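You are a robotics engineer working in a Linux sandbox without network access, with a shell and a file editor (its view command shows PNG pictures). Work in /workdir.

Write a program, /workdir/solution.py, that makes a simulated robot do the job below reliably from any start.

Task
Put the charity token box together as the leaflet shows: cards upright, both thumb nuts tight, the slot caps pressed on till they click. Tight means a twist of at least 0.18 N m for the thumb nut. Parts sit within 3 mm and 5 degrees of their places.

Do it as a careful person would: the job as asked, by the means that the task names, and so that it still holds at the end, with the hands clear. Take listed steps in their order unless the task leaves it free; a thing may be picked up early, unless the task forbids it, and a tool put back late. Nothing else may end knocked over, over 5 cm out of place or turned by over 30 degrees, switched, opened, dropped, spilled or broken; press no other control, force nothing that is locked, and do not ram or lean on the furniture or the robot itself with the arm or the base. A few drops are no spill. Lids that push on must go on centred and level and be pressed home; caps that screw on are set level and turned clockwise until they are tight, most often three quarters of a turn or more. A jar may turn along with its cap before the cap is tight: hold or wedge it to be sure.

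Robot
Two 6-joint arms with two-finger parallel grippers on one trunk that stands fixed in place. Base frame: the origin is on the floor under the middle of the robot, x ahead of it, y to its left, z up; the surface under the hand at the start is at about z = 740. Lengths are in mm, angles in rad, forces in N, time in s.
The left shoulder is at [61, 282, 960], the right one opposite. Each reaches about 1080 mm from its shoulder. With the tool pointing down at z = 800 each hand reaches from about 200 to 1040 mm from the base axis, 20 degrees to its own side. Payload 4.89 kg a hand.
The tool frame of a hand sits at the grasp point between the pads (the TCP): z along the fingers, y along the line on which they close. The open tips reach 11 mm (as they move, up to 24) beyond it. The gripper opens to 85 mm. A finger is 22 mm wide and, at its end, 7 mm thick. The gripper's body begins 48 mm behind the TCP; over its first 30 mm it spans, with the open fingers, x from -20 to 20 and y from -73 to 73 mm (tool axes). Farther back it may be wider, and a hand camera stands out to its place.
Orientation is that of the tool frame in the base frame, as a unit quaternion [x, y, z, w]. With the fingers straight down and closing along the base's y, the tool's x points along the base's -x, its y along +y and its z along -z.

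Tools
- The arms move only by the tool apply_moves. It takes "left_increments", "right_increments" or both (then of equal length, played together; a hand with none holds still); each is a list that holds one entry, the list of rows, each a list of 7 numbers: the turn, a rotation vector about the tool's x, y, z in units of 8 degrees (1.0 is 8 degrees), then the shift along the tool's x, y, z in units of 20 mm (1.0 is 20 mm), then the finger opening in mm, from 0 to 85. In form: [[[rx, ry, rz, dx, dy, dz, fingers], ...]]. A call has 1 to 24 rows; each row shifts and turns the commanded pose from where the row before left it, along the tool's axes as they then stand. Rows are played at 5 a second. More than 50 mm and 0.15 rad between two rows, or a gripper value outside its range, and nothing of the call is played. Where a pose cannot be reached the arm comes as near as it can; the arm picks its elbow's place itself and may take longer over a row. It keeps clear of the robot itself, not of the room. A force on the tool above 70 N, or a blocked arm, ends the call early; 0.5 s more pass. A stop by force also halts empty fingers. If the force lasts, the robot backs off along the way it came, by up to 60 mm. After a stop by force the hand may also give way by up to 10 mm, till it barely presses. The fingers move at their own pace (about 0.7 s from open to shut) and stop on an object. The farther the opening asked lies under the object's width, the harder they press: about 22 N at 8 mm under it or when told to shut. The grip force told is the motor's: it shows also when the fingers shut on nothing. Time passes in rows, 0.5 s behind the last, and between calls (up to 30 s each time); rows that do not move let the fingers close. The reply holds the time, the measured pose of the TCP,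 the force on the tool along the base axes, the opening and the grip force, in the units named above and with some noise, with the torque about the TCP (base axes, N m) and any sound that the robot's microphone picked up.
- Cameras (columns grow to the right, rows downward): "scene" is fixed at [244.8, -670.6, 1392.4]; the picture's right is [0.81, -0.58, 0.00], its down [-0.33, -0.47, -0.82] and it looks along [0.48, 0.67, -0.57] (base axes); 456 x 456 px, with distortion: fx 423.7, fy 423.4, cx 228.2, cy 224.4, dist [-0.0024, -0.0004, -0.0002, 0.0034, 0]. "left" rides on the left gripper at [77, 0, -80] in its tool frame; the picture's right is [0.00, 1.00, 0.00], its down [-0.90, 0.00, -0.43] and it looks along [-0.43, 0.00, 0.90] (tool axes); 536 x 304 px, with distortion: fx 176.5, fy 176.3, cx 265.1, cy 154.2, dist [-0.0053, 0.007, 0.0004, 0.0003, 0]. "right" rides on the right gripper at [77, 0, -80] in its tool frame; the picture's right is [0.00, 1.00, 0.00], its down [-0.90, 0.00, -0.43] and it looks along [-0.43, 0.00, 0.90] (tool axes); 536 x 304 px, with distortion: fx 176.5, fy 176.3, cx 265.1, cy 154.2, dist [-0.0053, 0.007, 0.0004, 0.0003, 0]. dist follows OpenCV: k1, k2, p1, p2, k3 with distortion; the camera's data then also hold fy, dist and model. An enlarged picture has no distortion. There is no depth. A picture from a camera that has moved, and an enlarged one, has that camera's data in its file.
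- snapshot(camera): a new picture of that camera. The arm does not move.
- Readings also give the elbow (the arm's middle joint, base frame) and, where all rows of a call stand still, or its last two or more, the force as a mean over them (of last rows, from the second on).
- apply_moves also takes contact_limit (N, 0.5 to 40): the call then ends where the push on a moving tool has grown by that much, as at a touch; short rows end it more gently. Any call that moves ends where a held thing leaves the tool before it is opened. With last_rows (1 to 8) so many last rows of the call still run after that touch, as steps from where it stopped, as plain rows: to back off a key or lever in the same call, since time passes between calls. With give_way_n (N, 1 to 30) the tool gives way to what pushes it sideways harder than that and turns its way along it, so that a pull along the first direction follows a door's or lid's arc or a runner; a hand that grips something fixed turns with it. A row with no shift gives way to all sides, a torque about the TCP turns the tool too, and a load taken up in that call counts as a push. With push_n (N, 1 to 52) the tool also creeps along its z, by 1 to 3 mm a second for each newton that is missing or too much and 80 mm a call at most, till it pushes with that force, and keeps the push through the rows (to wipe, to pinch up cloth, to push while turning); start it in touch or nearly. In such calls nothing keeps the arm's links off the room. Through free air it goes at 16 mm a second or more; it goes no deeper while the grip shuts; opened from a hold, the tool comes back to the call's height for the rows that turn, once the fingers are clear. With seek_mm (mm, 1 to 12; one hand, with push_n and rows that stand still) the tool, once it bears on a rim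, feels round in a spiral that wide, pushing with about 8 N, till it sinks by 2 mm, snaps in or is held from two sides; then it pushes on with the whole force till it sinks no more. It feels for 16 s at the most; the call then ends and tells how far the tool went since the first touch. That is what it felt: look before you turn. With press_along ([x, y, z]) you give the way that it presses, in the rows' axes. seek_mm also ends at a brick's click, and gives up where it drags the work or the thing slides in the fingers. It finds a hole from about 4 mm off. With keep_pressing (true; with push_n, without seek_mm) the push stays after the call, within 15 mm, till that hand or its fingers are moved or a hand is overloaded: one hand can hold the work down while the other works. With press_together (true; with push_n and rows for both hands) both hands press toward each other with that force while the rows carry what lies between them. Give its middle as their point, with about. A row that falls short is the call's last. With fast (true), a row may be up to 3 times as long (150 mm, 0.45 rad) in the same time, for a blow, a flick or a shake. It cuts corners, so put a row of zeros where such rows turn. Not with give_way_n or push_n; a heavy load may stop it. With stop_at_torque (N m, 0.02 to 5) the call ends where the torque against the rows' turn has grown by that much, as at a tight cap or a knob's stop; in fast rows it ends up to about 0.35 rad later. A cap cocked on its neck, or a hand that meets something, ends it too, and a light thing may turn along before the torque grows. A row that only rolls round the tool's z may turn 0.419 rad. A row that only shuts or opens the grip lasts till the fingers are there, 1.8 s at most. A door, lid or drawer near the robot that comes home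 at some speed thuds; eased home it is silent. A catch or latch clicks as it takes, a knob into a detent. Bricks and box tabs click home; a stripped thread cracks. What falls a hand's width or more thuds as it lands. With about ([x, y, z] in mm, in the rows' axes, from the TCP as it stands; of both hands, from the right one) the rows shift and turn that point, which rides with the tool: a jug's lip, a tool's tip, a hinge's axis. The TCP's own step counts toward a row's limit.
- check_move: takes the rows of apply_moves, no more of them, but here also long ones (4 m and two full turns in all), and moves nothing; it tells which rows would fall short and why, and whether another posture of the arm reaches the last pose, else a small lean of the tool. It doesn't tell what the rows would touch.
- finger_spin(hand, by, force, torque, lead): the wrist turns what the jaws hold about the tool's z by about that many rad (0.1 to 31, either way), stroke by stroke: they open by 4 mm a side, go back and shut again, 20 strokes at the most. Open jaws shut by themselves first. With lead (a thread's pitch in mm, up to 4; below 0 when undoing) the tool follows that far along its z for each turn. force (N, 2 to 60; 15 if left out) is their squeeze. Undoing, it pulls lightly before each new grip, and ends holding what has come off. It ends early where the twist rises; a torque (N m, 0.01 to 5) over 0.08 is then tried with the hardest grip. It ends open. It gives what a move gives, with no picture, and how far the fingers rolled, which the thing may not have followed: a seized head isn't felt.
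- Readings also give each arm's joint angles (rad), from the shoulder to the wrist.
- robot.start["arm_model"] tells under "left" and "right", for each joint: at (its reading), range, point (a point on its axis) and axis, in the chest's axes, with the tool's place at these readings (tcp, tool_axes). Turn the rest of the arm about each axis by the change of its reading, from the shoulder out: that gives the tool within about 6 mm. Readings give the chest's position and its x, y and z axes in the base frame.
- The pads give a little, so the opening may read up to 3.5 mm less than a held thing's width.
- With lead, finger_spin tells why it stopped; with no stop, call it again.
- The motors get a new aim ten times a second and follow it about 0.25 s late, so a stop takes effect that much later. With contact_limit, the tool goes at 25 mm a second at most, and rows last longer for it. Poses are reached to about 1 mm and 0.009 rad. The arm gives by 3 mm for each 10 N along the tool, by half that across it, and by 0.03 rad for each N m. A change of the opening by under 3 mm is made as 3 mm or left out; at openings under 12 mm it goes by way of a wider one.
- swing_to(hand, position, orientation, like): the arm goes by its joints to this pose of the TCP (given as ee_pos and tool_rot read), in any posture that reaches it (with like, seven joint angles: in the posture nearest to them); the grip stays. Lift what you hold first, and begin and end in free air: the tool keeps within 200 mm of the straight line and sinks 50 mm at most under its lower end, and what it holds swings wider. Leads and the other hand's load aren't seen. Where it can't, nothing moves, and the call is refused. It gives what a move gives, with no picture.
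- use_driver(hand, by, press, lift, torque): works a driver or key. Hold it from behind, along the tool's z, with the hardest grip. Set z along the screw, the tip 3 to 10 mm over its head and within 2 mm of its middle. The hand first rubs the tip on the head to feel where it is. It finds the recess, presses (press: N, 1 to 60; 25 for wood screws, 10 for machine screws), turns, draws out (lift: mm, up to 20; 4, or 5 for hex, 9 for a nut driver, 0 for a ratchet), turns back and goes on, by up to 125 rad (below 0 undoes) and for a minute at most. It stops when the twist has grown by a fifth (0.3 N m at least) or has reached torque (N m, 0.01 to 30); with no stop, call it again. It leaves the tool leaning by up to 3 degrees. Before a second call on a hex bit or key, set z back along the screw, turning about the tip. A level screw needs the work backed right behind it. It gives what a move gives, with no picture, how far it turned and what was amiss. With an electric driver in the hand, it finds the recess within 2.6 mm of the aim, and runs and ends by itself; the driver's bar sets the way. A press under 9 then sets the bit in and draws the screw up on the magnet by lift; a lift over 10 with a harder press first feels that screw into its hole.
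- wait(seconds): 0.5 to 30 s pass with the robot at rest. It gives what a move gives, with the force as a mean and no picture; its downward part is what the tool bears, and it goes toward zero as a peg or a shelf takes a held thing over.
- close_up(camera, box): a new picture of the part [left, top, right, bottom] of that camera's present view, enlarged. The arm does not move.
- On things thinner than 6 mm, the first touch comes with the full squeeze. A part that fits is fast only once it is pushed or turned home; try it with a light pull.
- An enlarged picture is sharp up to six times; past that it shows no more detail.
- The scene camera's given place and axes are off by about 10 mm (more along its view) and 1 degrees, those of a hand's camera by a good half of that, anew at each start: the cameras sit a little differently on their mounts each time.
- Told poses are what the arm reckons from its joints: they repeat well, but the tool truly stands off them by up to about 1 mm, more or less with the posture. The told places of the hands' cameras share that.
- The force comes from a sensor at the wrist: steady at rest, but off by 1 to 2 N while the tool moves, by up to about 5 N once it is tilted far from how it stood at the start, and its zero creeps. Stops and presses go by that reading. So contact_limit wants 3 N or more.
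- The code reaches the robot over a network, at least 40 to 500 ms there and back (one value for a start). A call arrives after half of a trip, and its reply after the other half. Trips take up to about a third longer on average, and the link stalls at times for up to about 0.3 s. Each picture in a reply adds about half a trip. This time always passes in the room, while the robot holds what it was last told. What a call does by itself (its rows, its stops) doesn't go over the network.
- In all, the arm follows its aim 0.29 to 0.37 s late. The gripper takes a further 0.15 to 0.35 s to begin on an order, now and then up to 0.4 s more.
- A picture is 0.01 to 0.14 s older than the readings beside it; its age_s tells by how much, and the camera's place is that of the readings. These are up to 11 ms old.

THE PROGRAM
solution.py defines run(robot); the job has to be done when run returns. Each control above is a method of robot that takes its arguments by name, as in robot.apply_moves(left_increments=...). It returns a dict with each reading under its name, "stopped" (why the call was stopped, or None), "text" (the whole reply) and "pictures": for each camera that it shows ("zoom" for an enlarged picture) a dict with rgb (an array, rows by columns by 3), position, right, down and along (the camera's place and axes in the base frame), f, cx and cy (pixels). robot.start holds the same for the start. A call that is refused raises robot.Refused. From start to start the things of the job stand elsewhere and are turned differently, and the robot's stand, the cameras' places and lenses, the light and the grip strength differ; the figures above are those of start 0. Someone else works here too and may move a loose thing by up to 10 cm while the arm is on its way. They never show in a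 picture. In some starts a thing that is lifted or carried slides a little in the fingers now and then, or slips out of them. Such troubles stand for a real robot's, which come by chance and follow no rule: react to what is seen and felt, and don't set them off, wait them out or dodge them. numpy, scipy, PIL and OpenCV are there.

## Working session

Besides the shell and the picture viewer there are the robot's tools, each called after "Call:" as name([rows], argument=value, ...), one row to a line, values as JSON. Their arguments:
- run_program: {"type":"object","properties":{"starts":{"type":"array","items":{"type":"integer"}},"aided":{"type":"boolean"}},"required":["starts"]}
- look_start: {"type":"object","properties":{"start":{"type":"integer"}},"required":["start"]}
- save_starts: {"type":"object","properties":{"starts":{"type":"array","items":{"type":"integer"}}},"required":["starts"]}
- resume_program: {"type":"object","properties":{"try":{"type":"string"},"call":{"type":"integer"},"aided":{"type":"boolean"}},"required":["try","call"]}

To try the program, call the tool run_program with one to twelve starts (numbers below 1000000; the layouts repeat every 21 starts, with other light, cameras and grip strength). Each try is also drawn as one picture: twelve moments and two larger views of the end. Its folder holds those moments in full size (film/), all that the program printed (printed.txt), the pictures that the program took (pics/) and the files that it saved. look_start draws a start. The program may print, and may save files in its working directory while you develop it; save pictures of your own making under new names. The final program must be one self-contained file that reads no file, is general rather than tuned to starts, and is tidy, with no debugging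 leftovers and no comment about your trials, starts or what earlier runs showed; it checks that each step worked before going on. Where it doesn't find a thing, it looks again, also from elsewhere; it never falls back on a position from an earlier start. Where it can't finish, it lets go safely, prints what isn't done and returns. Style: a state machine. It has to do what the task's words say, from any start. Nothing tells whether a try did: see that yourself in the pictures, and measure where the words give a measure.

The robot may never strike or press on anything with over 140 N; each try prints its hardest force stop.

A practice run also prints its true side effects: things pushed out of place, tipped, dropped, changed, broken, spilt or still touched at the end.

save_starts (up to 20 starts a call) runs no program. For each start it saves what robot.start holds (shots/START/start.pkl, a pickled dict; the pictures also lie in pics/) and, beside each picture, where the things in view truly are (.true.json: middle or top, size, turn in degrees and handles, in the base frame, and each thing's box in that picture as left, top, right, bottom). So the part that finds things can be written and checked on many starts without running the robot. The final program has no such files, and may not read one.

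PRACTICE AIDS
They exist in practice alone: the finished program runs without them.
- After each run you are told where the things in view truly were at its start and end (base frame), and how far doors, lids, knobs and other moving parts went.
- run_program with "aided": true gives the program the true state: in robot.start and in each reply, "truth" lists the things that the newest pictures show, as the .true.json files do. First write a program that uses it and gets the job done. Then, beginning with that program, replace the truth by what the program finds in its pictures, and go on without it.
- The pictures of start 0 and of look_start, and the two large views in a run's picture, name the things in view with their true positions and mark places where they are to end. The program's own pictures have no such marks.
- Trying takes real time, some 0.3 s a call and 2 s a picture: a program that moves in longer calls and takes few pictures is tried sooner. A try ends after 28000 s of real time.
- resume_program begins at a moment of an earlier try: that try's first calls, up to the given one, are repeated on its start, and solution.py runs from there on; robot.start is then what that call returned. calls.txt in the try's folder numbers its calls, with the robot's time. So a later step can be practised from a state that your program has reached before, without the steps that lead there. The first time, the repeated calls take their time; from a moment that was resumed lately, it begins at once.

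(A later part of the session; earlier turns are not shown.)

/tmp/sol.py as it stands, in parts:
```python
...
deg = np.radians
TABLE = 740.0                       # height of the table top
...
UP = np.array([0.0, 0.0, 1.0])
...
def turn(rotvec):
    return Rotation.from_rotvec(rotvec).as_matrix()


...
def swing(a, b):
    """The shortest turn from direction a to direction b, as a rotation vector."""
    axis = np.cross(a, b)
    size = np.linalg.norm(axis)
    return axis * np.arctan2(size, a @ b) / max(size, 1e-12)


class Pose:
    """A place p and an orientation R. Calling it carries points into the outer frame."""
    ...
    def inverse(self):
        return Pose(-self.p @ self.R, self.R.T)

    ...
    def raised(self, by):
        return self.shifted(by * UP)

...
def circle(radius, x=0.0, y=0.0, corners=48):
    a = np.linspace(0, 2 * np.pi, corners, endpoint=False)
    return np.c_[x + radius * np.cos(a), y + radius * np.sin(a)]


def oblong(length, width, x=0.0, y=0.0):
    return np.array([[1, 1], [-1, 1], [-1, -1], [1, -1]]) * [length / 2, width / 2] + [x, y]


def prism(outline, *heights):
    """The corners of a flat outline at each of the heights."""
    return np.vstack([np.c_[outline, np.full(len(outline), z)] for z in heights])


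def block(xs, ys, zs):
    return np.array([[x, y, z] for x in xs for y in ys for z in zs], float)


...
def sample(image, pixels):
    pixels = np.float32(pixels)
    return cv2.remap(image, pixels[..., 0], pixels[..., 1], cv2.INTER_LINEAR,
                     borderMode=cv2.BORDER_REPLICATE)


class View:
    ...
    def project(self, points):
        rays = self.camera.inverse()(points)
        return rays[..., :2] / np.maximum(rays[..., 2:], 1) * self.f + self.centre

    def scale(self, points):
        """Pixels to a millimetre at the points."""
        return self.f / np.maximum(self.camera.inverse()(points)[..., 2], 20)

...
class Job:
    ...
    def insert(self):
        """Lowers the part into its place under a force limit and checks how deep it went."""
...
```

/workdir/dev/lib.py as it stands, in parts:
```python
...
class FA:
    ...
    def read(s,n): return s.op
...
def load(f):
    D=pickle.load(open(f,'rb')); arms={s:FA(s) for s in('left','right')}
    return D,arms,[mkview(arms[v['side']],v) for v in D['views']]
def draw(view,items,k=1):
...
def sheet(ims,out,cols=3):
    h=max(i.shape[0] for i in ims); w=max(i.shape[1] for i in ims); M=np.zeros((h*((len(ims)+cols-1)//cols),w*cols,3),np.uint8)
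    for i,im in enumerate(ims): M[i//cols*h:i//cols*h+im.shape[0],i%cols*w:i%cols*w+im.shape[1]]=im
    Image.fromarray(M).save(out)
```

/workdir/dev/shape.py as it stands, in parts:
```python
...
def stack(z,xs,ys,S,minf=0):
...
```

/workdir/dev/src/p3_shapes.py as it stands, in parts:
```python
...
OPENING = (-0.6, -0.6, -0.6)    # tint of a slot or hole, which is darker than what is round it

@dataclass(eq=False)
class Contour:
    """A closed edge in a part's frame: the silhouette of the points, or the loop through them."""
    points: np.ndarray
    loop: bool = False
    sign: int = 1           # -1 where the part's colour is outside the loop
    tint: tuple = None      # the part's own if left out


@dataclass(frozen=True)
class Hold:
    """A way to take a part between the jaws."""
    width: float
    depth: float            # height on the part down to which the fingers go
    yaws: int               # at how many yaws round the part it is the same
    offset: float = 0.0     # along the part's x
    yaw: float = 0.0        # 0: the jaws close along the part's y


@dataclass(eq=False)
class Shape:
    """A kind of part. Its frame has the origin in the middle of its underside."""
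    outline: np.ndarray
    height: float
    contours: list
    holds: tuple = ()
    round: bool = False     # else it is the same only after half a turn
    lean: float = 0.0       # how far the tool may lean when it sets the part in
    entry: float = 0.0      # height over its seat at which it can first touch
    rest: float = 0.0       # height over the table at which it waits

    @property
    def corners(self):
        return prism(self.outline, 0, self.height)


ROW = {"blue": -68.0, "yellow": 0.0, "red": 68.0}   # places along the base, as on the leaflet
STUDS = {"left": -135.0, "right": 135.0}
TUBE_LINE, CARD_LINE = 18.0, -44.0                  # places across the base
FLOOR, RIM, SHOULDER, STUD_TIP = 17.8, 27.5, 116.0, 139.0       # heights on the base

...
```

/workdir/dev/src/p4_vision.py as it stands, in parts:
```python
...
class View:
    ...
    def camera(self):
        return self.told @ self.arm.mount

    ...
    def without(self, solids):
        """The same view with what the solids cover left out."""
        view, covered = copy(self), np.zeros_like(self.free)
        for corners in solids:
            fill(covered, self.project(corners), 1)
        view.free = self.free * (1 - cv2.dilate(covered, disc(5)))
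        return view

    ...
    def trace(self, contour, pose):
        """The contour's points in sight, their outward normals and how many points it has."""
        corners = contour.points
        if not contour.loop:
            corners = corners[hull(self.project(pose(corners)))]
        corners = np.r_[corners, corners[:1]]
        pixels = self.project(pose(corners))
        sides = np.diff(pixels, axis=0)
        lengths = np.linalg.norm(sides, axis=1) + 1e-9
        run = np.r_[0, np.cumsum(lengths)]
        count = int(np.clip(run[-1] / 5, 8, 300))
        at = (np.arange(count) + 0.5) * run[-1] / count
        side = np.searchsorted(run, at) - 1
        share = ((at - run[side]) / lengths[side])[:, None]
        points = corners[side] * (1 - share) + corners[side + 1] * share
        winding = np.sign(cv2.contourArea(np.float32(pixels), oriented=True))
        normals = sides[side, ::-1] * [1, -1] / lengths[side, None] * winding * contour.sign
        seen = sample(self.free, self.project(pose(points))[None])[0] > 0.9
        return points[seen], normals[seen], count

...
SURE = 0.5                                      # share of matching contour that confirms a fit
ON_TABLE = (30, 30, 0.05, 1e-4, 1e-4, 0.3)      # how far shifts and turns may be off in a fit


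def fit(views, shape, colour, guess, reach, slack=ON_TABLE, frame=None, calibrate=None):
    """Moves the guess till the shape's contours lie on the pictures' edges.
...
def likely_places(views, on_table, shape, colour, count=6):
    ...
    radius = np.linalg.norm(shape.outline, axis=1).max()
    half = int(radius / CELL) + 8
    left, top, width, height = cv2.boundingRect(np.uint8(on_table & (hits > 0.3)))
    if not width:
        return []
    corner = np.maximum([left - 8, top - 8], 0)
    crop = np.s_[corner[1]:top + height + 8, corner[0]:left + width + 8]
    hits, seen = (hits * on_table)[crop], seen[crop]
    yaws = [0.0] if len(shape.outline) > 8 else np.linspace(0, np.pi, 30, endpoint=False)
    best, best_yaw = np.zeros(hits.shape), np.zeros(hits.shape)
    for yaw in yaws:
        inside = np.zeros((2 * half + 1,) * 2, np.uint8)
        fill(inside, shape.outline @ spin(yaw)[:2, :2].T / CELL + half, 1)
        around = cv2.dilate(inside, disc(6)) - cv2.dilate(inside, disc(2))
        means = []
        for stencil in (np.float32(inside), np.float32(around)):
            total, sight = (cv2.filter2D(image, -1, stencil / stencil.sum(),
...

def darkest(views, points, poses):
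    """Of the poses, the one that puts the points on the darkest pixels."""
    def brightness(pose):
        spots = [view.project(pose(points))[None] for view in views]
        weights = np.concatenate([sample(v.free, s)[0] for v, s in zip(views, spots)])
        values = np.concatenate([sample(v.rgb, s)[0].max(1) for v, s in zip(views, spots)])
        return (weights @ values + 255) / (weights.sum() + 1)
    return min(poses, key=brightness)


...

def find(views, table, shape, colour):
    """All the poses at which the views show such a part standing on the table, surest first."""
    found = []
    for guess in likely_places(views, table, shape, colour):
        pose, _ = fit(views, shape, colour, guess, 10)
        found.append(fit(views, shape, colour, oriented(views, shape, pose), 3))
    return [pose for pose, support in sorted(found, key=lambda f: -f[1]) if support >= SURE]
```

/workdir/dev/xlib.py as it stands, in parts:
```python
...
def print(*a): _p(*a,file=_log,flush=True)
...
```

Call:
run_program(starts=[21,23,27,33,35,37], aided=true)

```text
start 21: the program ran to its end; ended at 416 s after 233 calls; force stops 0; side effects: wj tok tube1 on the floor; picture: runs/018_start21/film.png
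truly, at the start (base frame, mm): token tube middle [716.0, 369.0, 791.0], turned 16.0 degrees; token tube middle [913.0, 356.0, 791.0], turned -124.0 degrees; token tube middle [791.0, 441.0, 791.0], turned -11.0 degrees; top plate middle [773.0, 216.0, 746.0], turned -3.0 degrees; blue cause card middle [950.0, -248.0, 770.0], turned 28.0 degrees; yellow cause card middle [969.0, -285.0, 770.0], turned 28.0 degrees; red cause card middle [930.0, -211.0, 770.0], turned 28.0 degrees; thumb nut middle [842.0, -332.0, 748.0], turned -1.0 degrees; thumb nut middle [691.0, -64.0, 748.0], turned -151.0 degrees; blue slot cap middle [725.0, -210.0, 749.0], turned 37.0 degrees; yellow slot cap middle [933.0, -121.0, 749.0], turned 63.0 degrees; red slot cap middle [769.0, -434.0, 749.0], turned -8.0 degrees; token box base middle [797.0, 7.0, 809.0], turned -90.0 degrees
truly, at the end (base frame, mm):

start 23: the program ran to its end; ended at 537 s after 273 calls; force stops 0; side effects: wj tok nut1 on the floor; wj tok cap1 on the floor; wj tok cap2 on the floor; wj tok tube1 was dropped, not set down; wj tok plate was dropped, not set down; wj tok tube2 was dropped, not set down; picture: runs/018_start23/film.png
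truly, at the start (base frame, mm): token tube middle [639.0, 517.0, 791.0], turned 78.0 degrees; token tube middle [800.0, 422.0, 791.0], turned 47.0 degrees; token tube middle [857.0, 510.0, 791.0], turned -78.0 degrees; top plate middle [754.0, 312.0, 746.0], turned 7.0 degrees; blue cause card middle [917.0, -129.0, 770.0], turned -21.0 degrees; yellow cause card middle [901.0, -169.0, 770.0], turned -21.0 degrees; red cause card middle [932.0, -90.0, 770.0], turned -21.0 degrees; thumb nut middle [703.0, -212.0, 748.0], turned -129.0 degrees; thumb nut middle [935.0, -10.0, 748.0], turned 66.0 degrees; blue slot cap middle [909.0, -310.0, 749.0], turned -87.0 degrees; yellow slot cap middle [684.0, 75.0, 749.0], turned -80.0 degrees; red slot cap middle [808.0, -130.0, 749.0], turned -61.0 degrees; token box base middle [797.0, 115.0, 809.0], turned -84.0 degrees
truly, at the end (base frame, mm): token tube middle [639.0, 517.0, 791.0], turned 78.0 degrees; token tube middle [822.0, -267.0, 765.0], turned 58.0 degrees; token tube middle [820.0, -90.0, 765.0], turned -21.0 degrees; top plate middle [838.0, 163.0, 775.0], turned 51.0 degrees; blue cause card middle [874.0, -104.0, 742.0], turned -20.0 degrees; yellow cause card middle [869.0, -151.0, 752.0], turned 43.0 degrees; red cause card middle [877.0, -88.0, 746.0], turned -91.0 degrees; thumb nut middle [726.0, 70.0, 753.0], turned 116.0 degrees; thumb nut middle [736.0, 712.0, 13.0], turned -106.0 degrees; blue slot cap middle [723.0, -31.0, 749.0], turned 54.0 degrees; yellow slot cap middle [1449.0, -293.0, 29.0], turned 85.0 degrees; red slot cap middle [1053.0, -43.0, 9.0], turned 101.0 degrees; token box base middle [797.0, 115.0, 809.0], turned -84.0 degrees; token box leaflet middle [1119.0, 206.0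, 873.0], turned -103.0 degrees; card rack middle [916.0, -130.0, 748.0], turned -111.0 degrees

start 27: the program ran to its end; ended at 468 s after 257 calls; force stops 0; side effects: wj tok cap0 on the floor; picture: runs/018_start27/film.png
truly, at the start (base frame, mm): token tube middle [610.0, 330.0, 791.0], turned -162.0 degrees; token tube middle [805.0, 309.0, 791.0], turned -92.0 degrees; token tube middle [713.0, 407.0, 791.0], turned -134.0 degrees; top plate middle [943.0, 140.0, 746.0], turned -77.0 degrees; blue cause card middle [863.0, -187.0, 770.0], turned -1.0 degrees; yellow cause card middle [863.0, -229.0, 770.0], turned -1.0 degrees; red cause card middle [864.0, -145.0, 770.0], turned -1.0 degrees; thumb nut middle [642.0, -274.0, 748.0], turned -180.0 degrees; thumb nut middle [925.0, -61.0, 748.0], turned -14.0 degrees; blue slot cap middle [715.0, -236.0, 749.0], turned -46.0 degrees; yellow slot cap middle [709.0, -331.0, 749.0], turned 19.0 degrees; red slot cap middle [850.0, -357.0, 749.0], turned -27.0 degrees; token box base middle [793.0, 44.0, 809.0], turned -92.0 degrees
truly, at the end (base frame, mm): token tube middle [610.0, 330.0, 791.0], turned -162.0 degrees; token tube middle [709.0, 81.0, 780.0], turned -142.0 degrees; token tube middle [817.0, 279.0, 765.0], turned -110.0 degrees; top plate middle [942.0, 134.0, 746.0], turned -71.0 degrees; blue cause card middle [772.0, -168.0, 742.0], turned 14.0 degrees; yellow cause card middle [784.0, -223.0, 742.0], turned 107.0 degrees; red cause card middle [619.0, -35.0, 742.0], turned 147.0 degrees; thumb nut middle [761.0, -261.0, 748.0], turned -136.0 degrees; thumb nut middle [646.0, 95.0, 748.0], turned -97.0 degrees; blue slot cap middle [1146.0, -3036.0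, 9.0], turned 79.0 degrees; yellow slot cap middle [725.0, 235.0, 749.0], turned -132.0 degrees; red slot cap middle [787.0, 141.0, 776.0], turned -57.0 degrees; token box leaflet middle [1131.0, 83.0, 873.0], turned -95.0 degrees; token box base middle [793.0, 44.0, 809.0], turned -92.0 degrees; card rack middle [863.0, -187.0, 748.0], turned -91.0 degrees

start 33: the program ran to its end; ended at 496 s after 270 calls; force stops 0; side effects: wj tok card0 on the floor; wj tok plate was dropped, not set down; wj tok tube2 was dropped, not set down; wj tok tube1 was dropped, not set down; picture: runs/018_start33/film.png
truly, at the start (base frame, mm): token tube middle [672.0, 76.0, 791.0], turned 12.0 degrees; token tube middle [927.0, 124.0, 791.0], turned 22.0 degrees; token tube middle [868.0, 242.0, 791.0], turned -167.0 degrees; top plate middle [672.0, 288.0, 746.0], turned 98.0 degrees; blue cause card middle [752.0, -255.0, 770.0], turned 17.0 degrees; yellow cause card middle [764.0, -295.0, 770.0], turned 17.0 degrees; red cause card middle [740.0, -214.0, 770.0], turned 17.0 degrees; thumb nut middle [897.0, -111.0, 748.0], turned 41.0 degrees; thumb nut middle [626.0, -80.0, 748.0], turned 146.0 degrees; blue slot cap middle [927.0, -424.0, 749.0], turned -71.0 degrees; yellow slot cap middle [614.0, -173.0, 749.0], turned 90.0 degrees; red slot cap middle [607.0, -301.0, 749.0], turned 151.0 degrees; token box base middle [789.0, -15.0, 809.0], turned -97.0 degrees; card rack middle [752.0, -255.0, 748.0], turned -73.0 degrees
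truly, at the end (base frame, mm): token tube middle [670.0, 78.0, 791.0], turned 8.0 degrees; token tube middle [777.0, 376.0, 765.0], turned 28.0 degrees; token tube middle [790.0, 220.0, 765.0], turned -86.0 degrees; top plate middle [705.0, -96.0, 769.0], turned -159.0 degrees; blue cause card middle [592.0, -100.0, 25.0], turned -70.0 degrees; yellow cause card middle [633.0, -28.0, 742.0], turned 28.0 degrees; red cause card middle [815.0, -218.0, 742.0], turned -43.0 degrees; thumb nut middle [746.0, -24.0, 777.0], turned 29.0 degrees; thumb nut middle [721.0, -400.0, 748.0], turned 173.0 degrees; blue slot cap middle [850.0, 420.0, 749.0], turned 24.0 degrees; yellow slot cap middle [671.0, -224.0, 749.0], turned -132.0 degrees; red slot cap middle [605.0, -397.0, 749.0], turned -139.0 degrees; token box base middle [789.0, -15.0, 809.0], turned -97.0 degrees; card rack middle [752.0, -255.0, 748.0], turned -73.0 degrees

start 35: the program ran to its end; ended at 466 s after 254 calls; force stops 0; side effects: wj tok tube0 on the floor; wj tok tube2 on the floor; wj tok nut0 on the floor; wj tok tube0 was dropped, not set down; wj tok plate was dropped, not set down; wj tok tube2 was dropped, not set down; picture: runs/018_start35/film.png
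truly, at the start (base frame, mm): token tube middle [992.0, 467.0, 791.0], turned -61.0 degrees; token tube middle [791.0, 498.0, 791.0], turned -115.0 degrees; token tube middle [749.0, 413.0, 791.0], turned -111.0 degrees; top plate middle [884.0, 277.0, 746.0], turned -15.0 degrees; blue cause card middle [830.0, -193.0, 770.0], turned -10.0 degrees; yellow cause card middle [823.0, -234.0, 770.0], turned -10.0 degrees; red cause card middle [838.0, -151.0, 770.0], turned -10.0 degrees; thumb nut middle [730.0, -260.0, 748.0], turned 178.0 degrees; thumb nut middle [912.0, 84.0, 748.0], turned -2.0 degrees; blue slot cap middle [703.0, -319.0, 749.0], turned -104.0 degrees; yellow slot cap middle [919.0, -112.0, 749.0], turned -174.0 degrees; red slot cap middle [648.0, -29.0, 749.0], turned 59.0 degrees; card rack middle [830.0, -193.0, 748.0], turned -100.0 degrees
truly, at the end (base frame, mm):

start 37: the program ran to its end; ended at 587 s after 272 calls; force stops 0; side effects: wj tok tube0 on the floor; wj tok card1 on the floor; wj tok tube0 was dropped, not set down; wj tok tube1 was dropped, not set down; picture: runs/018_start37/film.png
truly, at the start (base frame, mm): token tube middle [646.0, 159.0, 791.0], turned -60.0 degrees; token tube middle [690.0, 372.0, 791.0], turned 133.0 degrees; token tube middle [738.0, 289.0, 791.0], turned 93.0 degrees; top plate middle [952.0, 154.0, 746.0], turned 100.0 degrees; blue cause card middle [828.0, -223.0, 770.0], turned 9.0 degrees; yellow cause card middle [835.0, -264.0, 770.0], turned 9.0 degrees; red cause card middle [821.0, -181.0, 770.0], turned 9.0 degrees; thumb nut middle [682.0, -330.0, 748.0], turned 72.0 degrees; thumb nut middle [685.0, -165.0, 748.0], turned 69.0 degrees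; blue slot cap middle [750.0, -324.0, 749.0], turned -77.0 degrees; yellow slot cap middle [671.0, -461.0, 749.0], turned 174.0 degrees; red slot cap middle [1005.0, -289.0, 749.0], turned -119.0 degrees; card rack middle [828.0, -223.0, 748.0], turned -81.0 degrees
truly, at the end (base frame, mm):
```

```bash
cd /workdir; for d in runs/018_*; do echo "# $d"; grep -E "DROP|LOST|left the tool|MOVED.*|Trace" $d/log.txt | grep -v MOVED | sed 's/size.*//; s/F=.*op=/op=/; s/ the commanded.*//' | cut -c1-150; done; grep -h "MOVED" runs/018_*/log.txt | wc -l
```

```text
# runs/018_start21
  DROP blue cause lift flip=False lean 0 moved 26 z 773.0 tilt 28 
  DROP yellow cause lift flip=False lean 5 moved 92 z 742.0 tilt 90 
  DROP red cause spot flip=False lean 0 moved 9 z 765.0 tilt 0 
  DROP nut spot flip=False lean 0 moved 100 z 748.0 tilt 0 
  DROP blue slot spot flip=True lean -45 moved 53 z 750.0 tilt 178 
  DROP red slot spot flip=False lean 0 moved 173 z 749.0 tilt 0 
  DROP tube spot flip=False lean 0 moved 655 z 791.0 tilt 0 
    #200 apply_moves t=361.0 [] p=[715.7, 365.6, 988.6] op=38.4 stopped in row 5 (left hand): the held thing left the tool;
  DROP tube spot flip=False lean 0 moved 4 z 791.0 tilt 0 
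  DROP plate lift flip=False lean 0 moved 14 z 746.0 tilt 0 
# runs/018_start23
  DROP blue cause lift flip=False lean 0 moved 34 z 750.0 tilt 89 
  DROP yellow cause lift flip=False lean 0 moved 31 z 753.0 tilt 106 
  DROP red cause lift flip=False lean -5 moved 65 z 746.0 tilt 90 
  DROP nut spot flip=False lean 0 moved 136 z 753.0 tilt 90 
  DROP nut spot flip=True lean -40 moved 827 z 13.0 tilt 90 
  DROP blue slot spot flip=True lean -45 moved 44 z 749.0 tilt 0 
  DROP yellow slot spot flip=True lean -45 moved 514 z 29.0 tilt 90 
  DROP red slot spot flip=True lean 25 moved 378 z 9.0 tilt 0 
  DROP tube box flip=False lean 0 moved 177 z 765.0 tilt 90 
  DROP tube spot flip=False lean 0 moved 94 z 765.0 tilt 90 
  DROP plate box flip=False lean 0 moved 3 z 775.0 tilt 0 
# runs/018_start27
  DROP blue cause lift flip=False lean 0 moved 88 z 742.0 tilt 90 
  DROP yellow cause spot flip=False lean 0 moved 141 z 753.0 tilt 111 
  DROP red cause box flip=False lean 0 moved 126 z 742.0 tilt 90 
  DROP nut spot flip=True lean -45 moved 39 z 748.0 tilt 0 
  DROP blue slot spot flip=True lean 45 moved 1683 z 29.0 tilt 90 
  DROP yellow slot spot flip=True lean -45 moved 46 z 749.0 tilt 0 
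  DROP red slot box flip=False lean 0 moved 48 z 776.0 tilt 21 
  DROP tube box flip=False lean 0 moved 101 z 780.0 tilt 110 
    #223 apply_moves t=409.7 [] p=[702.2, 208.9, 990.2] op=38.4 heard: thud | stopped in row 9 (left hand): the held thing left the tool;
  DROP tube spot flip=False lean 0 moved 129 z 765.0 tilt 90 
  DROP plate lift flip=False lean 5 moved 4 z 746.0 tilt 0 
# runs/018_start33
  DROP blue cause spot flip=False lean 0 moved 106 z 25.0 tilt 1 
  DROP yellow cause spot flip=False lean 0 moved 57 z 742.0 tilt 90 
  DROP red cause lift flip=False lean 5 moved 76 z 742.0 tilt 90 
  DROP nut box flip=False lean 0 moved 52 z 777.0 tilt 180 
  DROP nut spot flip=True lean -25 moved 27 z 748.0 tilt 0 
  DROP blue slot spot flip=True lean -45 moved 47 z 749.0 tilt 0 
  DROP yellow slot spot flip=True lean -45 moved 7 z 749.0 tilt 0 
  DROP red slot spot flip=False lean 0 moved 36 z 749.0 tilt 0 
  DROP tube spot flip=False lean 5 moved 90 z 765.0 tilt 90 
  DROP tube spot flip=False lean 0 moved 101 z 765.0 tilt 90 
  DROP plate box flip=False lean 0 moved 6 z 769.0 tilt 10 
# runs/018_start35
  DROP blue cause lift flip=False lean 0 moved 63 z 742.0 tilt 90 
  DROP yellow cause box flip=False lean 0 moved 166 z 742.0 tilt 90 
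  DROP red cause lift flip=False lean 0 moved 30 z 754.0 tilt 113 
  DROP nut spot flip=True lean 45 moved 256 z 58.0 tilt 81 
  DROP nut spot flip=True lean -45 moved 326 z 748.0 tilt 0 
  DROP yellow slot spot flip=True lean -30 moved 231 z 749.0 tilt 0 
  DROP red slot spot flip=True lean -45 moved 72 z 749.0 tilt 0 
  DROP tube spot flip=False lean 5 moved 816 z 791.0 tilt 0 
  DROP tube spot flip=False lean 0 moved 625 z 791.0 tilt 0 
  DROP plate box flip=False lean 0 moved 191 z 746.0 tilt 0 
# runs/018_start37
  DROP blue cause lift flip=False lean 0 moved 188 z 765.0 tilt 90 
  DROP yellow cause box flip=False lean 0 moved 581 z 2.0 tilt 90 
  DROP red cause lift flip=False lean 40 moved 3 z 770.0 tilt 7 
  DROP nut spot flip=False lean 0 moved 6 z 753.0 tilt 90 
  DROP nut spot flip=True lean 45 moved 124 z 753.0 tilt 90 
  DROP blue slot spot flip=True lean -45 moved 9 z 929.0 tilt 90 
  DROP yellow slot spot flip=True lean -45 moved 235 z 749.0 tilt 0 
  DROP red slot spot flip=True lean -45 moved 280 z 749.0 tilt 0 
  DROP tube spot flip=False lean 0 moved 403 z 791.0 tilt 0 
  DROP tube spot flip=False lean 0 moved 708 z 791.0 tilt 0 
  DROP plate lift flip=False lean 5 moved 16 z 746.0 tilt 0 
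48
```

```bash
cd /workdir && cat >> dev/lib.py <<'E'
def drops(pattern='runs/018_*'):
    """(run, state, views, wide view, truth) for each dropped part that stayed on the table"""
    out=[]
    for d in sorted(glob.glob('/workdir/'+pattern)):
        D,arms,views=load(d+'/data.pkl')
        for s,(p,R) in D['mounts'].items(): arms[s].mount=Pose(p,R)
        G={}
        for k,v in enumerate(D['views']):
            if isinstance(v['state'],tuple): G.setdefault(v['state'][1],[]).append(k)
        for i,ks in G.items():
            st=D['views'][ks[0]]['state']; t=st[4]
            T=[q for q in D['views'][ks[-1]]['truth'] if q['name']==t['name']]
            if 735<t['centre'][2]<860 and T:
                t2=min(T,key=lambda q:np.linalg.norm(np.subtract(q['centre'],t['centre'])))
                out.append(dict(run=d[-11:],shape=st[2],colour=st[3],t=t2,drift=np.linalg.norm(np.subtract(t2['centre'],t['centre'])),views=[views[k] for k in ks[:4]],wide=views[ks[0]-1],survey=views[:8],truth=D['views'][ks[-1]]['truth']))
    return out
E
cat > dev/d1.py <<'E'
import sys; sys.path.insert(0,'/workdir/dev')
from lib import *
ims=[]
for k,d in enumerate(drops()):
    if d['t']['tilt']>3: print(k,d['run'],d['shape'],d['t']['centre'],d['t']['tilt'],d['t']['yaw'],'drift',round(d['drift'],1),[x for x in d['t'] if x not in('name','centre','tilt','yaw','size','box')] if k==0 else '')
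    if d['shape'] in('TUBE','NUT','CAP') and d['t']['tilt']>60 and d['drift']<3:
        c=np.array(d['t']['centre']); r={'TUBE':70,'NUT':24,'CAP':40}[d['shape']]
        for v in d['views']:
            u,w=np.meshgrid(np.linspace(-1,1,190),np.linspace(-1,1,190))
            im=sample(v.rgb,v.project(c)+np.dstack([u,w])*r*v.scale(c))
            ims.append(np.uint8(255*(im/255)**(0.6 if d['shape']=='NUT' else 1)))
sheet(ims,'view/d1.png',8)
E
python3 dev/d1.py
```

```text
0 018_start21 CARD [976.0, -240.0, 773.0] 28 28.0 drift 0.0 ['foot_top_z']
1 018_start21 CARD [888.0, -282.0, 742.0] 90 160.0 drift 0.0 
4 018_start21 CAP [651.0, -294.0, 750.0] 178 88.0 drift 0.0 
9 018_start23 CARD [880.0, -106.0, 750.0] 89 -25.0 drift 0.0 
10 018_start23 CARD [871.0, -151.0, 753.0] 106 43.0 drift 0.0 
11 018_start23 CARD [872.0, -87.0, 746.0] 90 -97.0 drift 0.0 
12 018_start23 NUT [726.0, 70.0, 753.0] 90 116.0 drift 0.0 
14 018_start23 TUBE [820.0, -90.0, 765.0] 90 -21.0 drift 0.0 
15 018_start23 TUBE [822.0, -267.0, 765.0] 90 58.0 drift 0.0 
17 018_start27 CARD [771.0, -169.0, 742.0] 90 13.0 drift 0.0 
18 018_start27 CARD [762.0, -225.0, 753.0] 111 120.0 drift 0.0 
19 018_start27 CARD [619.0, -35.0, 742.0] 90 147.0 drift 0.0 
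22 018_start27 CAP [787.0, 141.0, 776.0] 21 -57.0 drift 0.0 
23 018_start27 TUBE [709.0, 81.0, 780.0] 110 -142.0 drift 0.0 
24 018_start27 TUBE [817.0, 279.0, 765.0] 90 -110.0 drift 0.0 
26 018_start33 CARD [633.0, -28.0, 742.0] 90 28.0 drift 0.0 
27 018_start33 CARD [815.0, -218.0, 742.0] 90 -43.0 drift 0.0 
28 018_start33 NUT [746.0, -24.0, 777.0] 180 29.0 drift 0.0 
33 018_start33 TUBE [777.0, 376.0, 765.0] 90 28.0 drift 0.0 
34 018_start33 TUBE [790.0, 220.0, 765.0] 90 -86.0 drift 0.0 
35 018_start33 PLATE [705.0, -96.0, 769.0] 10 -159.0 drift 0.0 
36 018_start35 CARD [901.0, -177.0, 742.0] 90 -102.0 drift 0.0 
37 018_start35 CARD [669.0, 102.0, 742.0] 90 98.0 drift 0.0 
38 018_start35 CARD [843.0, -125.0, 754.0] 113 4.0 drift 0.0 
45 018_start37 CARD [1017.0, -215.0, 765.0] 90 86.0 drift 0.0 
46 018_start37 CARD [817.0, -169.0, 770.0] 7 13.0 drift 0.0 
47 018_start37 NUT [665.0, 64.0, 753.0] 90 -3.0 drift 0.0 
48 018_start37 NUT [664.0, 76.0, 753.0] 90 75.0 drift 0.0 
```

View /workdir/view/d1.png

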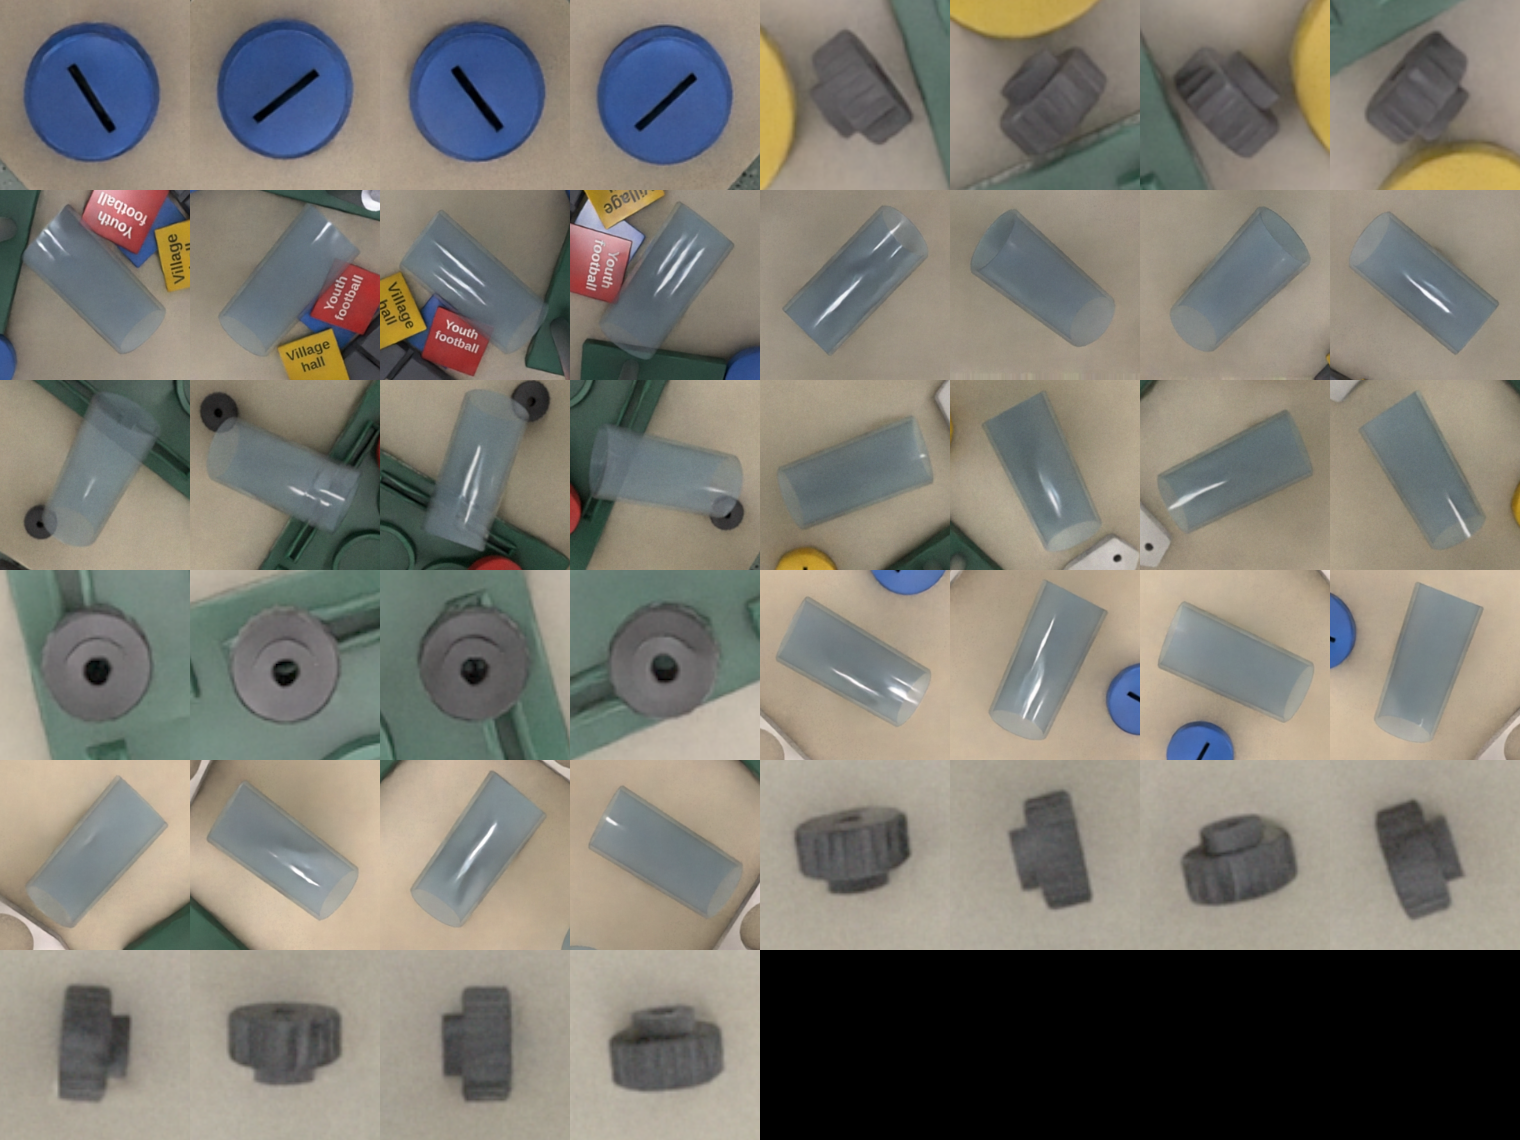

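```bash
cd /workdir && cp -r dev/src dev/src_v1 && python3 - <<'E'
p='dev/src/p3_shapes.py'; s=open(p).read()
a=s.index('@dataclass(eq=False)\nclass Contour'); b=s.index('@dataclass(eq=False)\nclass Part')
s=s[:a]+'''@dataclass(eq=False)
class Contour:
    """A closed edge in a part's frame: the silhouette of the points, or a loop on one face."""
    points: np.ndarray
    face: int = 0               # 1 for a loop on the top, -1 for one on the underside
    sign: int = 1               # -1 where the part's colour is outside the loop
    tint: tuple = None          # the part's own if left out
    beside: np.ndarray = None   # corners of a piece outside whose silhouette alone it shows


@dataclass(frozen=True)
class Hold:
    """A way to take a part between the jaws."""
    width: float
    depth: float                # height on the lying part down to which the fingers go
    offset: float = 0.0         # along x
    yaw: float = 0.0            # 0: the jaws close along y
    lying: Pose = Pose()        # the part in the frame in which these are measured
    gap: float = 18.0           # how much wider than the part the jaws open to take it


@dataclass(eq=False)
class Shape:
    """A kind of part. Its frame has the origin in the middle of its underside."""
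    outline: np.ndarray
    height: float
    contours: list
    holds: tuple = ()
    any_yaw: bool = False       # else it fits its place only one way or half a turn from that
    lean: float = 0.0           # how far the tool may lean when it sets the part in
    entry: float = 0.0          # height over its seat at which it can first touch
    play: float = 2.8           # height over its seat within which it has surely gone in
    rest: float = 0.0           # height over the table at which it waits

    @property
    def corners(self):
        return prism(self.outline, 0, self.height)

    @property
    def middle(self):
        return self.height / 2 * UP

    @property
    def round(self):
        return np.ptp(np.linalg.norm(self.outline, axis=1)) < 0.1 and len(self.outline) > 4

    @property
    def yaws(self):
        """At how many yaws round the part a hold is tried."""
        return 24 if self.round else 2

    def turned(self, by):
        """The pose after a turn about its middle."""
        return Pose(self.middle, turn(by)) @ Pose(-self.middle)


ROW = {"blue": -68.0, "yellow": 0.0, "red": 68.0}   # places along the base, as on the leaflet
STUDS = {"left": -135.0, "right": 135.0}
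TUBE_LINE, CARD_LINE = 18.0, -44.0                  # places across the base
FLOOR, RIM, SHOULDER, STUD_TIP = 17.8, 27.5, 116.0, 139.0       # heights on the base

PLATE_OUTLINE = np.array([[149, 14], [106, 30.5], [-106, 30.5], [-149, 14],
                          [-149, -14], [-106, -30.5], [106, -30.5], [149, -14]])
KNURL = np.r_[prism(circle(13.0), 5), prism(circle(13.85), 6, 16), prism(circle(13.5), 17)]
FLANGE = np.r_[prism(circle(28.5), 6.5, 18), prism(circle(27.7), 19)]
ON_ITS_FACE = Pose([0, 25, 2], turn([np.pi / 2, 0, 0]))
UPTURNED = turn([0, np.pi, 0])

BASE = Shape(oblong(300, 120), FLOOR, [Contour(prism(oblong(300, 120), 3, 16.4))])
RACK = Shape(oblong(40, 116), 16, [Contour(prism(oblong(40, 116), 1, 16))])
CARD = Shape(oblong(50, 4), 50, [Contour(prism(oblong(50, 4), 0, 50))],
             holds=(Hold(4, 24), *(Hold(50, 0.5, yaw=k * np.pi / 2, lying=ON_ITS_FACE, gap=8)
                                   for k in range(4))),
             lean=deg(56), entry=9, rest=5)
TUBE = Shape(circle(25), 102.6, [Contour(prism(circle(25), 0, 102.6))],
             holds=(Hold(50, 70),), any_yaw=True, lean=deg(16), entry=10)
PLATE = Shape(PLATE_OUTLINE, 12,
              [Contour(prism(PLATE_OUTLINE, 12), face=1)]
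              + [Contour(prism(circle(radius, x), 12), face=1, sign=-1)
                 for radius, places in ((26.1, ROW), (3.6, STUDS)) for x in places.values()],
              holds=(Hold(61, 2.8), Hold(20, 2.8, 34, np.pi / 2), Hold(20, 2.8, -34, np.pi / 2)),
              lean=deg(21), entry=STUD_TIP - SHOULDER)
NUT = Shape(circle(13.9), 17,
            [Contour(KNURL), Contour(prism(circle(7.5), 0, 5), beside=KNURL),
             Contour(prism(circle(3.15), 17), face=1, tint=OPENING),
             Contour(prism(circle(3.15), 0), face=-1, tint=OPENING)],
            holds=(Hold(27.5, 4.5), Hold(27.5, 2.8), Hold(27.5, 2, lying=Pose(17 * UP, UPTURNED))),
            any_yaw=True, lean=deg(1), entry=11, play=8)
CAP = Shape(circle(28.5), 19,
            [Contour(FLANGE), Contour(prism(circle(23), 0, 6.5), beside=FLANGE),
             Contour(prism(oblong(31.5, 3.6), 19), face=1, tint=OPENING),
             Contour(prism(oblong(31.5, 3.6), 0), face=-1, tint=OPENING)],
            holds=(Hold(57, 8.5), Hold(57, 3), Hold(57, 2, lying=Pose(19 * UP, UPTURNED))),
            lean=deg(16), entry=5.5)


'''+s[b:]
open(p,'w').write(s)

p='dev/src/p4_vision.py'; s=open(p).read()
s=s.replace("        if not contour.loop:\n","        if not contour.face:\n")
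s=s.replace('''        seen = sample(self.free, self.project(pose(points))[None])[0] > 0.9
        return points[seen]''','''        view = self if contour.beside is None else self.without([pose(contour.beside)])
        seen = sample(view.free, self.project(pose(points))[None])[0] > 0.9
        if contour.face:
            sight = pose.inverse()(self.camera.p) - points
            seen &= contour.face * sight[:, 2] > 0.25 * np.linalg.norm(sight, axis=1)
        return points[seen]''')
s=s.replace("yaws = [0.0] if len(shape.outline) > 8 else","yaws = [0.0] if shape.round else")
a=s.index('def darkest('); b=s.index('def find(')
s=s[:a]+'''def shades(views, points):
    """The colours in which each view shows those of the points that it sees."""
    spots = [(view, view.project(points)[None]) for view in views]
    colours = [sample(view.rgb, at)[sample(view.free, at) > 0.9] for view, at in spots]
    return [seen for seen in colours if len(seen)] or [np.full((1, 3), 255.0)]


def oriented(views, shape, pose):
    """The pose, turned so that the shape's slots or print lie where the pictures show them."""
    def darkness(points):
        return -np.concatenate(shades(views, points)).max(axis=1).mean()

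    def ink(points):
        return sum(np.abs(np.diff(np.log(seen + 6), axis=0)).sum() / len(points)
                   for seen in shades(views, points))

    if shape is CAP:
        mark, rating = block(range(-14, 15, 2), [0], [CAP.height * (pose.R[2, 2] > 0)]), darkness
        turns = np.outer(deg(range(0, 180, 4)), UP)
    elif shape is BASE:
        along = np.add.outer([*ROW.values()], range(-20, 21, 4)).ravel()
        mark, rating, turns = block(along, [CARD_LINE], [RIM - 2]), darkness, [0 * UP, np.pi * UP]
    elif shape is CARD:
        lines, blank = (block([0], heights, range(-17, 18))[:, [2, 0, 1]]
                        for heights in ([24, 26, 28, 37, 39, 41], range(7, 18, 2)))
        mark, turns = np.stack([lines, blank]), np.outer(range(4), [0, np.pi / 2, 0])
        def rating(points):
            return ink(points[0]) - ink(points[1])
    else:
        return pose
    return max((pose @ shape.turned(by) for by in turns), key=lambda turned: rating(turned(mark)))


'''+s[b:]
s=s.replace('''        found.append(fit(views, shape, colour, oriented(views, shape, pose), 3))
''','''        pose = pose if shape is CARD else oriented(views, shape, pose)
        found.append(fit(views, shape, colour, pose, 3))
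''')
s+='''

def tumbled(views, shape, colour, near):
    """The pose near a point of the table, at any attitude, that best fills the colour's patches."""
    random, count = np.random.default_rng(0), 2400
    rim = shape.corners[::4 if shape.round else 1] - shape.middle
    points = np.r_[0.95 * rim, 0.8 * rim, 0.5 * rim]
    masks = [cv2.GaussianBlur((2 * view.mask(colour) - 1) * view.free, (0, 0), 2) for view in views]
    p = near + random.uniform([-25, -25, 0], [25, 25, 60], (count, 3))
    R = Rotation.from_quat(random.normal(size=(count, 4))).as_matrix()
    if shape is PLATE:
        R = turn(np.outer(random.uniform(0, np.pi, count), UP))
    for scatter in np.geomspace(12, 1, 9):
        world = points @ R.transpose(0, 2, 1) + p[:, None]
        score = 0
        for view, mask in zip(views, masks):
            pixels = view.project(world)
            about = (pixels - pixels.mean(axis=1, keepdims=True)) / view.scale(p)[:, None, None]
            area = np.sqrt(np.abs(np.linalg.det(about.transpose(0, 2, 1) @ about)))
            score = score + area * sample(mask, pixels).mean(axis=1)
        score[world[..., 2].min(axis=1) < TABLE - 3] = -np.inf
        best = np.argsort(-score)[np.arange(count) % 80]
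        noise = random.normal(size=(2, count, 3)) * np.linspace(0, scatter, count)[:, None]
        p = p[best] + noise[0] / 2
        R = turn(noise[1] / np.linalg.norm(rim, axis=1).max()) @ R[best]
    return Pose(p[0], R[0]) @ Pose(-shape.middle)


def settled(shape, pose):
    """The pose, laid squarely on the table where it nearly lies so."""
    ups = [UP] + ([pose.R[2] * [1, 1, 0]] if shape.round else [*np.eye(3)[:2]])
    by = min((swing(pose.R @ up * side, UP) for up in ups for side in (1, -1) if up @ up > 0.5),
             key=np.linalg.norm)
    level = pose @ shape.turned(by @ pose.R)
    gap = level(shape.corners)[:, 2].min() - TABLE
    return level.raised(-gap) if np.linalg.norm(by) < deg(6) and gap < 2.5 else pose


def find_fallen(views, shape, colour, near):
    """The pose of a part near a point of the table however it lies, and how sure that is."""
    rough = tumbled(views, shape, colour, near)
    guesses = [rough, rough @ shape.turned([np.pi, 0, 0])]
    if shape not in (NUT, CAP):     # the others' contours are the same either way up
        guesses = [min(guesses, key=lambda guess: guess.tilt)]
    if shape.round:
        guesses += [guess @ shape.turned(swing(UP, np.sign(guess.R[2, 2]) * guess.R[2]))
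                    for guess in guesses]
    found = []
    for pose in guesses:
        for reach in (8, 3):
            pose, support = fit(views, shape, colour, oriented(views, shape, pose), reach, FREE,
                                Pose(pose(shape.middle)))
        sunk = pose(shape.corners)[:, 2].min() < TABLE - 4
        found.append((settled(shape, pose), support - 0.2 * sunk))
    return max(found, key=lambda f: f[1])
'''
s=s.replace('''in a fit

''','''in a fit
FREE = (10, 10, 10, 0.3, 0.3, 0.3)

''',1)
open(p,'w').write(s)
E
cat > dev/d2.py <<'E'
import sys; sys.path.insert(0,'/workdir/dev')
from lib import *
ims=[]; rng=np.random.default_rng(1)
for k,d in enumerate(drops(sys.argv[1] if len(sys.argv)>1 else 'runs/018_*')):
    S=getattr(sol,d['shape']); c=np.array(d['t']['centre']); t0=time.time()
    pose,s=find_fallen(d['views'],S,d['colour'],np.r_[c[:2]+rng.normal(0,7,2),TABLE])
    e=pose(S.middle)-c; bad=np.linalg.norm(e)>2 or abs(np.degrees(pose.tilt)-d['t']['tilt'])>4 or s<.6
    if bad or S is CARD: print(k,d['shape'],f"sup {s:.2f}",e.round(1),f"tilt {np.degrees(pose.tilt):.0f}/{d['t']['tilt']} yaw {np.degrees(pose.yaw):.0f}/{d['t']['yaw']} {time.time()-t0:.1f}s",'BAD'*bad)
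    if bad or S is CARD:
        v=d['views'][1]; im=draw(v,[(S,d['colour'],pose)])
        a,b=np.int32(v.project(pose([S.middle,2*S.middle]))); cv2.circle(im,tuple(b),4,(255,255,255),-1)
        u,w=np.meshgrid(np.linspace(-1,1,190),np.linspace(-1,1,190))
        ims.append(sample(im,v.project(c)+np.dstack([u,w])*(160 if S is PLATE else 60)*v.scale(c)))
sheet(ims,'view/d2.png',8)
E
python3 dev/d2.py
```

```text
Traceback (most recent call last):
  File "/workdir/dev/d2.py", line 8, in <module>
    if bad or S is CARD: print(k,d['shape'],f"sup {s:.2f}",e.round(1),f"tilt {np.degrees(pose.tilt):.0f}/{d['t']['tilt']} yaw {np.degrees(pose.yaw):.0f}/{d['t']['yaw']} {time.time()-t0:.1f}s",'BAD'*bad)
                                                                                                                                                                                                ~~~~~^~~~
TypeError: can't multiply sequence by non-int of type 'numpy.bool'
```

View /workdir/view/d2.png

```text
The path /workdir/view/d2.png does not exist. Please provide a valid path.
```

```bash
cd /workdir && sed -i "s/'BAD'\*bad/'BAD'*int(bad)/" dev/d2.py && python3 dev/d2.py
```

```text
0 CARD sup 0.88 [-0.5 -0.4 -0.1] tilt 28/28 yaw 27/28.0 0.2s 
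1 CARD sup 0.97 [-0.2 -0.2  0. ] tilt 90/90 yaw 160/160.0 0.2s 
2 CARD sup 0.85 [0.2 0.2 0. ] tilt 180/0 yaw -78/-78.0 0.2s BAD
5 CAP sup 0.00 [-37.1  43.8  29.8] tilt 94/0 yaw 120/-8.0 1.0s BAD
6 TUBE sup 0.00 [-26.6 -48.5   2.3] tilt 11/0 yaw 70/-124.0 0.6s BAD
7 TUBE sup 0.14 [26.6 25.4 25.9] tilt 61/0 yaw -89/16.0 0.6s BAD
8 PLATE sup 0.99 [-9.5  0.9  0. ] tilt 0/0 yaw -1/-3.0 0.5s BAD
9 CARD sup 0.97 [-0.1  0.5 -0.6] tilt 89/89 yaw -25/-25.0 0.2s 
10 CARD sup 0.98 [-0.3  0.4 -1.5] tilt 109/106 yaw -137/43.0 0.2s 
11 CARD sup 0.99 [ 0.2  0.1 -0.9] tilt 90/90 yaw 83/-97.0 0.2s 
12 NUT sup 0.44 [3.9 2.1 1.9] tilt 177/90 yaw 121/116.0 0.9s BAD
17 CARD sup 1.00 [ 0.8 -0.2  0. ] tilt 90/90 yaw 14/13.0 0.2s 
18 CARD sup 1.00 [ 0.8 -0.2 -1.5] tilt 113/111 yaw 120/120.0 0.2s 
19 CARD sup 0.98 [0.4 0.2 0. ] tilt 90/90 yaw 147/147.0 0.2s 
23 TUBE sup 0.84 [ 0.  -0.5  0.5] tilt 70/110 yaw -119/-142.0 0.6s BAD
26 CARD sup 0.94 [ 0.6 -0.   0. ] tilt 90/90 yaw 28/28.0 0.2s 
27 CARD sup 1.00 [-0.  -0.4  0. ] tilt 90/90 yaw 137/-43.0 0.2s 
36 CARD sup 1.00 [0.4 0.3 0. ] tilt 90/90 yaw 78/-102.0 0.2s 
37 CARD sup 0.95 [0.9 0.5 0. ] tilt 90/90 yaw -82/98.0 0.2s 
38 CARD sup 0.97 [ 0.5 -0.2 -1.6] tilt 114/113 yaw 4/4.0 0.2s 
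39 NUT sup 0.00 [ 32.4 -27.8  78.3] tilt 73/0 yaw -144/-2.0 0.9s BAD
40 CAP sup 0.00 [30.  59.5 49.1] tilt 88/0 yaw 71/-176.0 1.0s BAD
41 CAP sup 0.05 [-39.8 -64.9  55.4] tilt 9/0 yaw 86/59.0 1.0s BAD
42 TUBE sup 0.00 [32.7 51.7  9.1] tilt 18/0 yaw -93/-61.0 0.6s BAD
43 TUBE sup 0.05 [20.9 44.9 -0.8] tilt 7/0 yaw -69/-111.0 0.6s BAD
44 PLATE sup 0.03 [-45.2  -7.2  52.8] tilt 16/0 yaw 22/-15.0 0.5s BAD
45 CARD sup 0.83 [-0.1  0.   0. ] tilt 180/90 yaw 176/86.0 0.2s BAD
46 CARD sup 0.91 [-0.1  0.7 -1.4] tilt 90/7 yaw -82/13.0 0.2s BAD
49 CAP sup 0.04 [-50.  -32.1  60.4] tilt 12/0 yaw -176/174.0 0.8s BAD
50 CAP sup 0.06 [33.7 57.  35.9] tilt 155/0 yaw -102/-119.0 0.8s BAD
51 TUBE sup 0.04 [-70.4   5.3   8.2] tilt 37/0 yaw -66/-60.0 0.5s BAD
52 TUBE sup 0.05 [ 40.  -41.4   0.3] tilt 0/0 yaw 20/133.0 0.5s BAD
53 PLATE sup 0.98 [ 3.4 11.9  0. ] tilt 0/0 yaw 113/100.0 0.4s BAD
```

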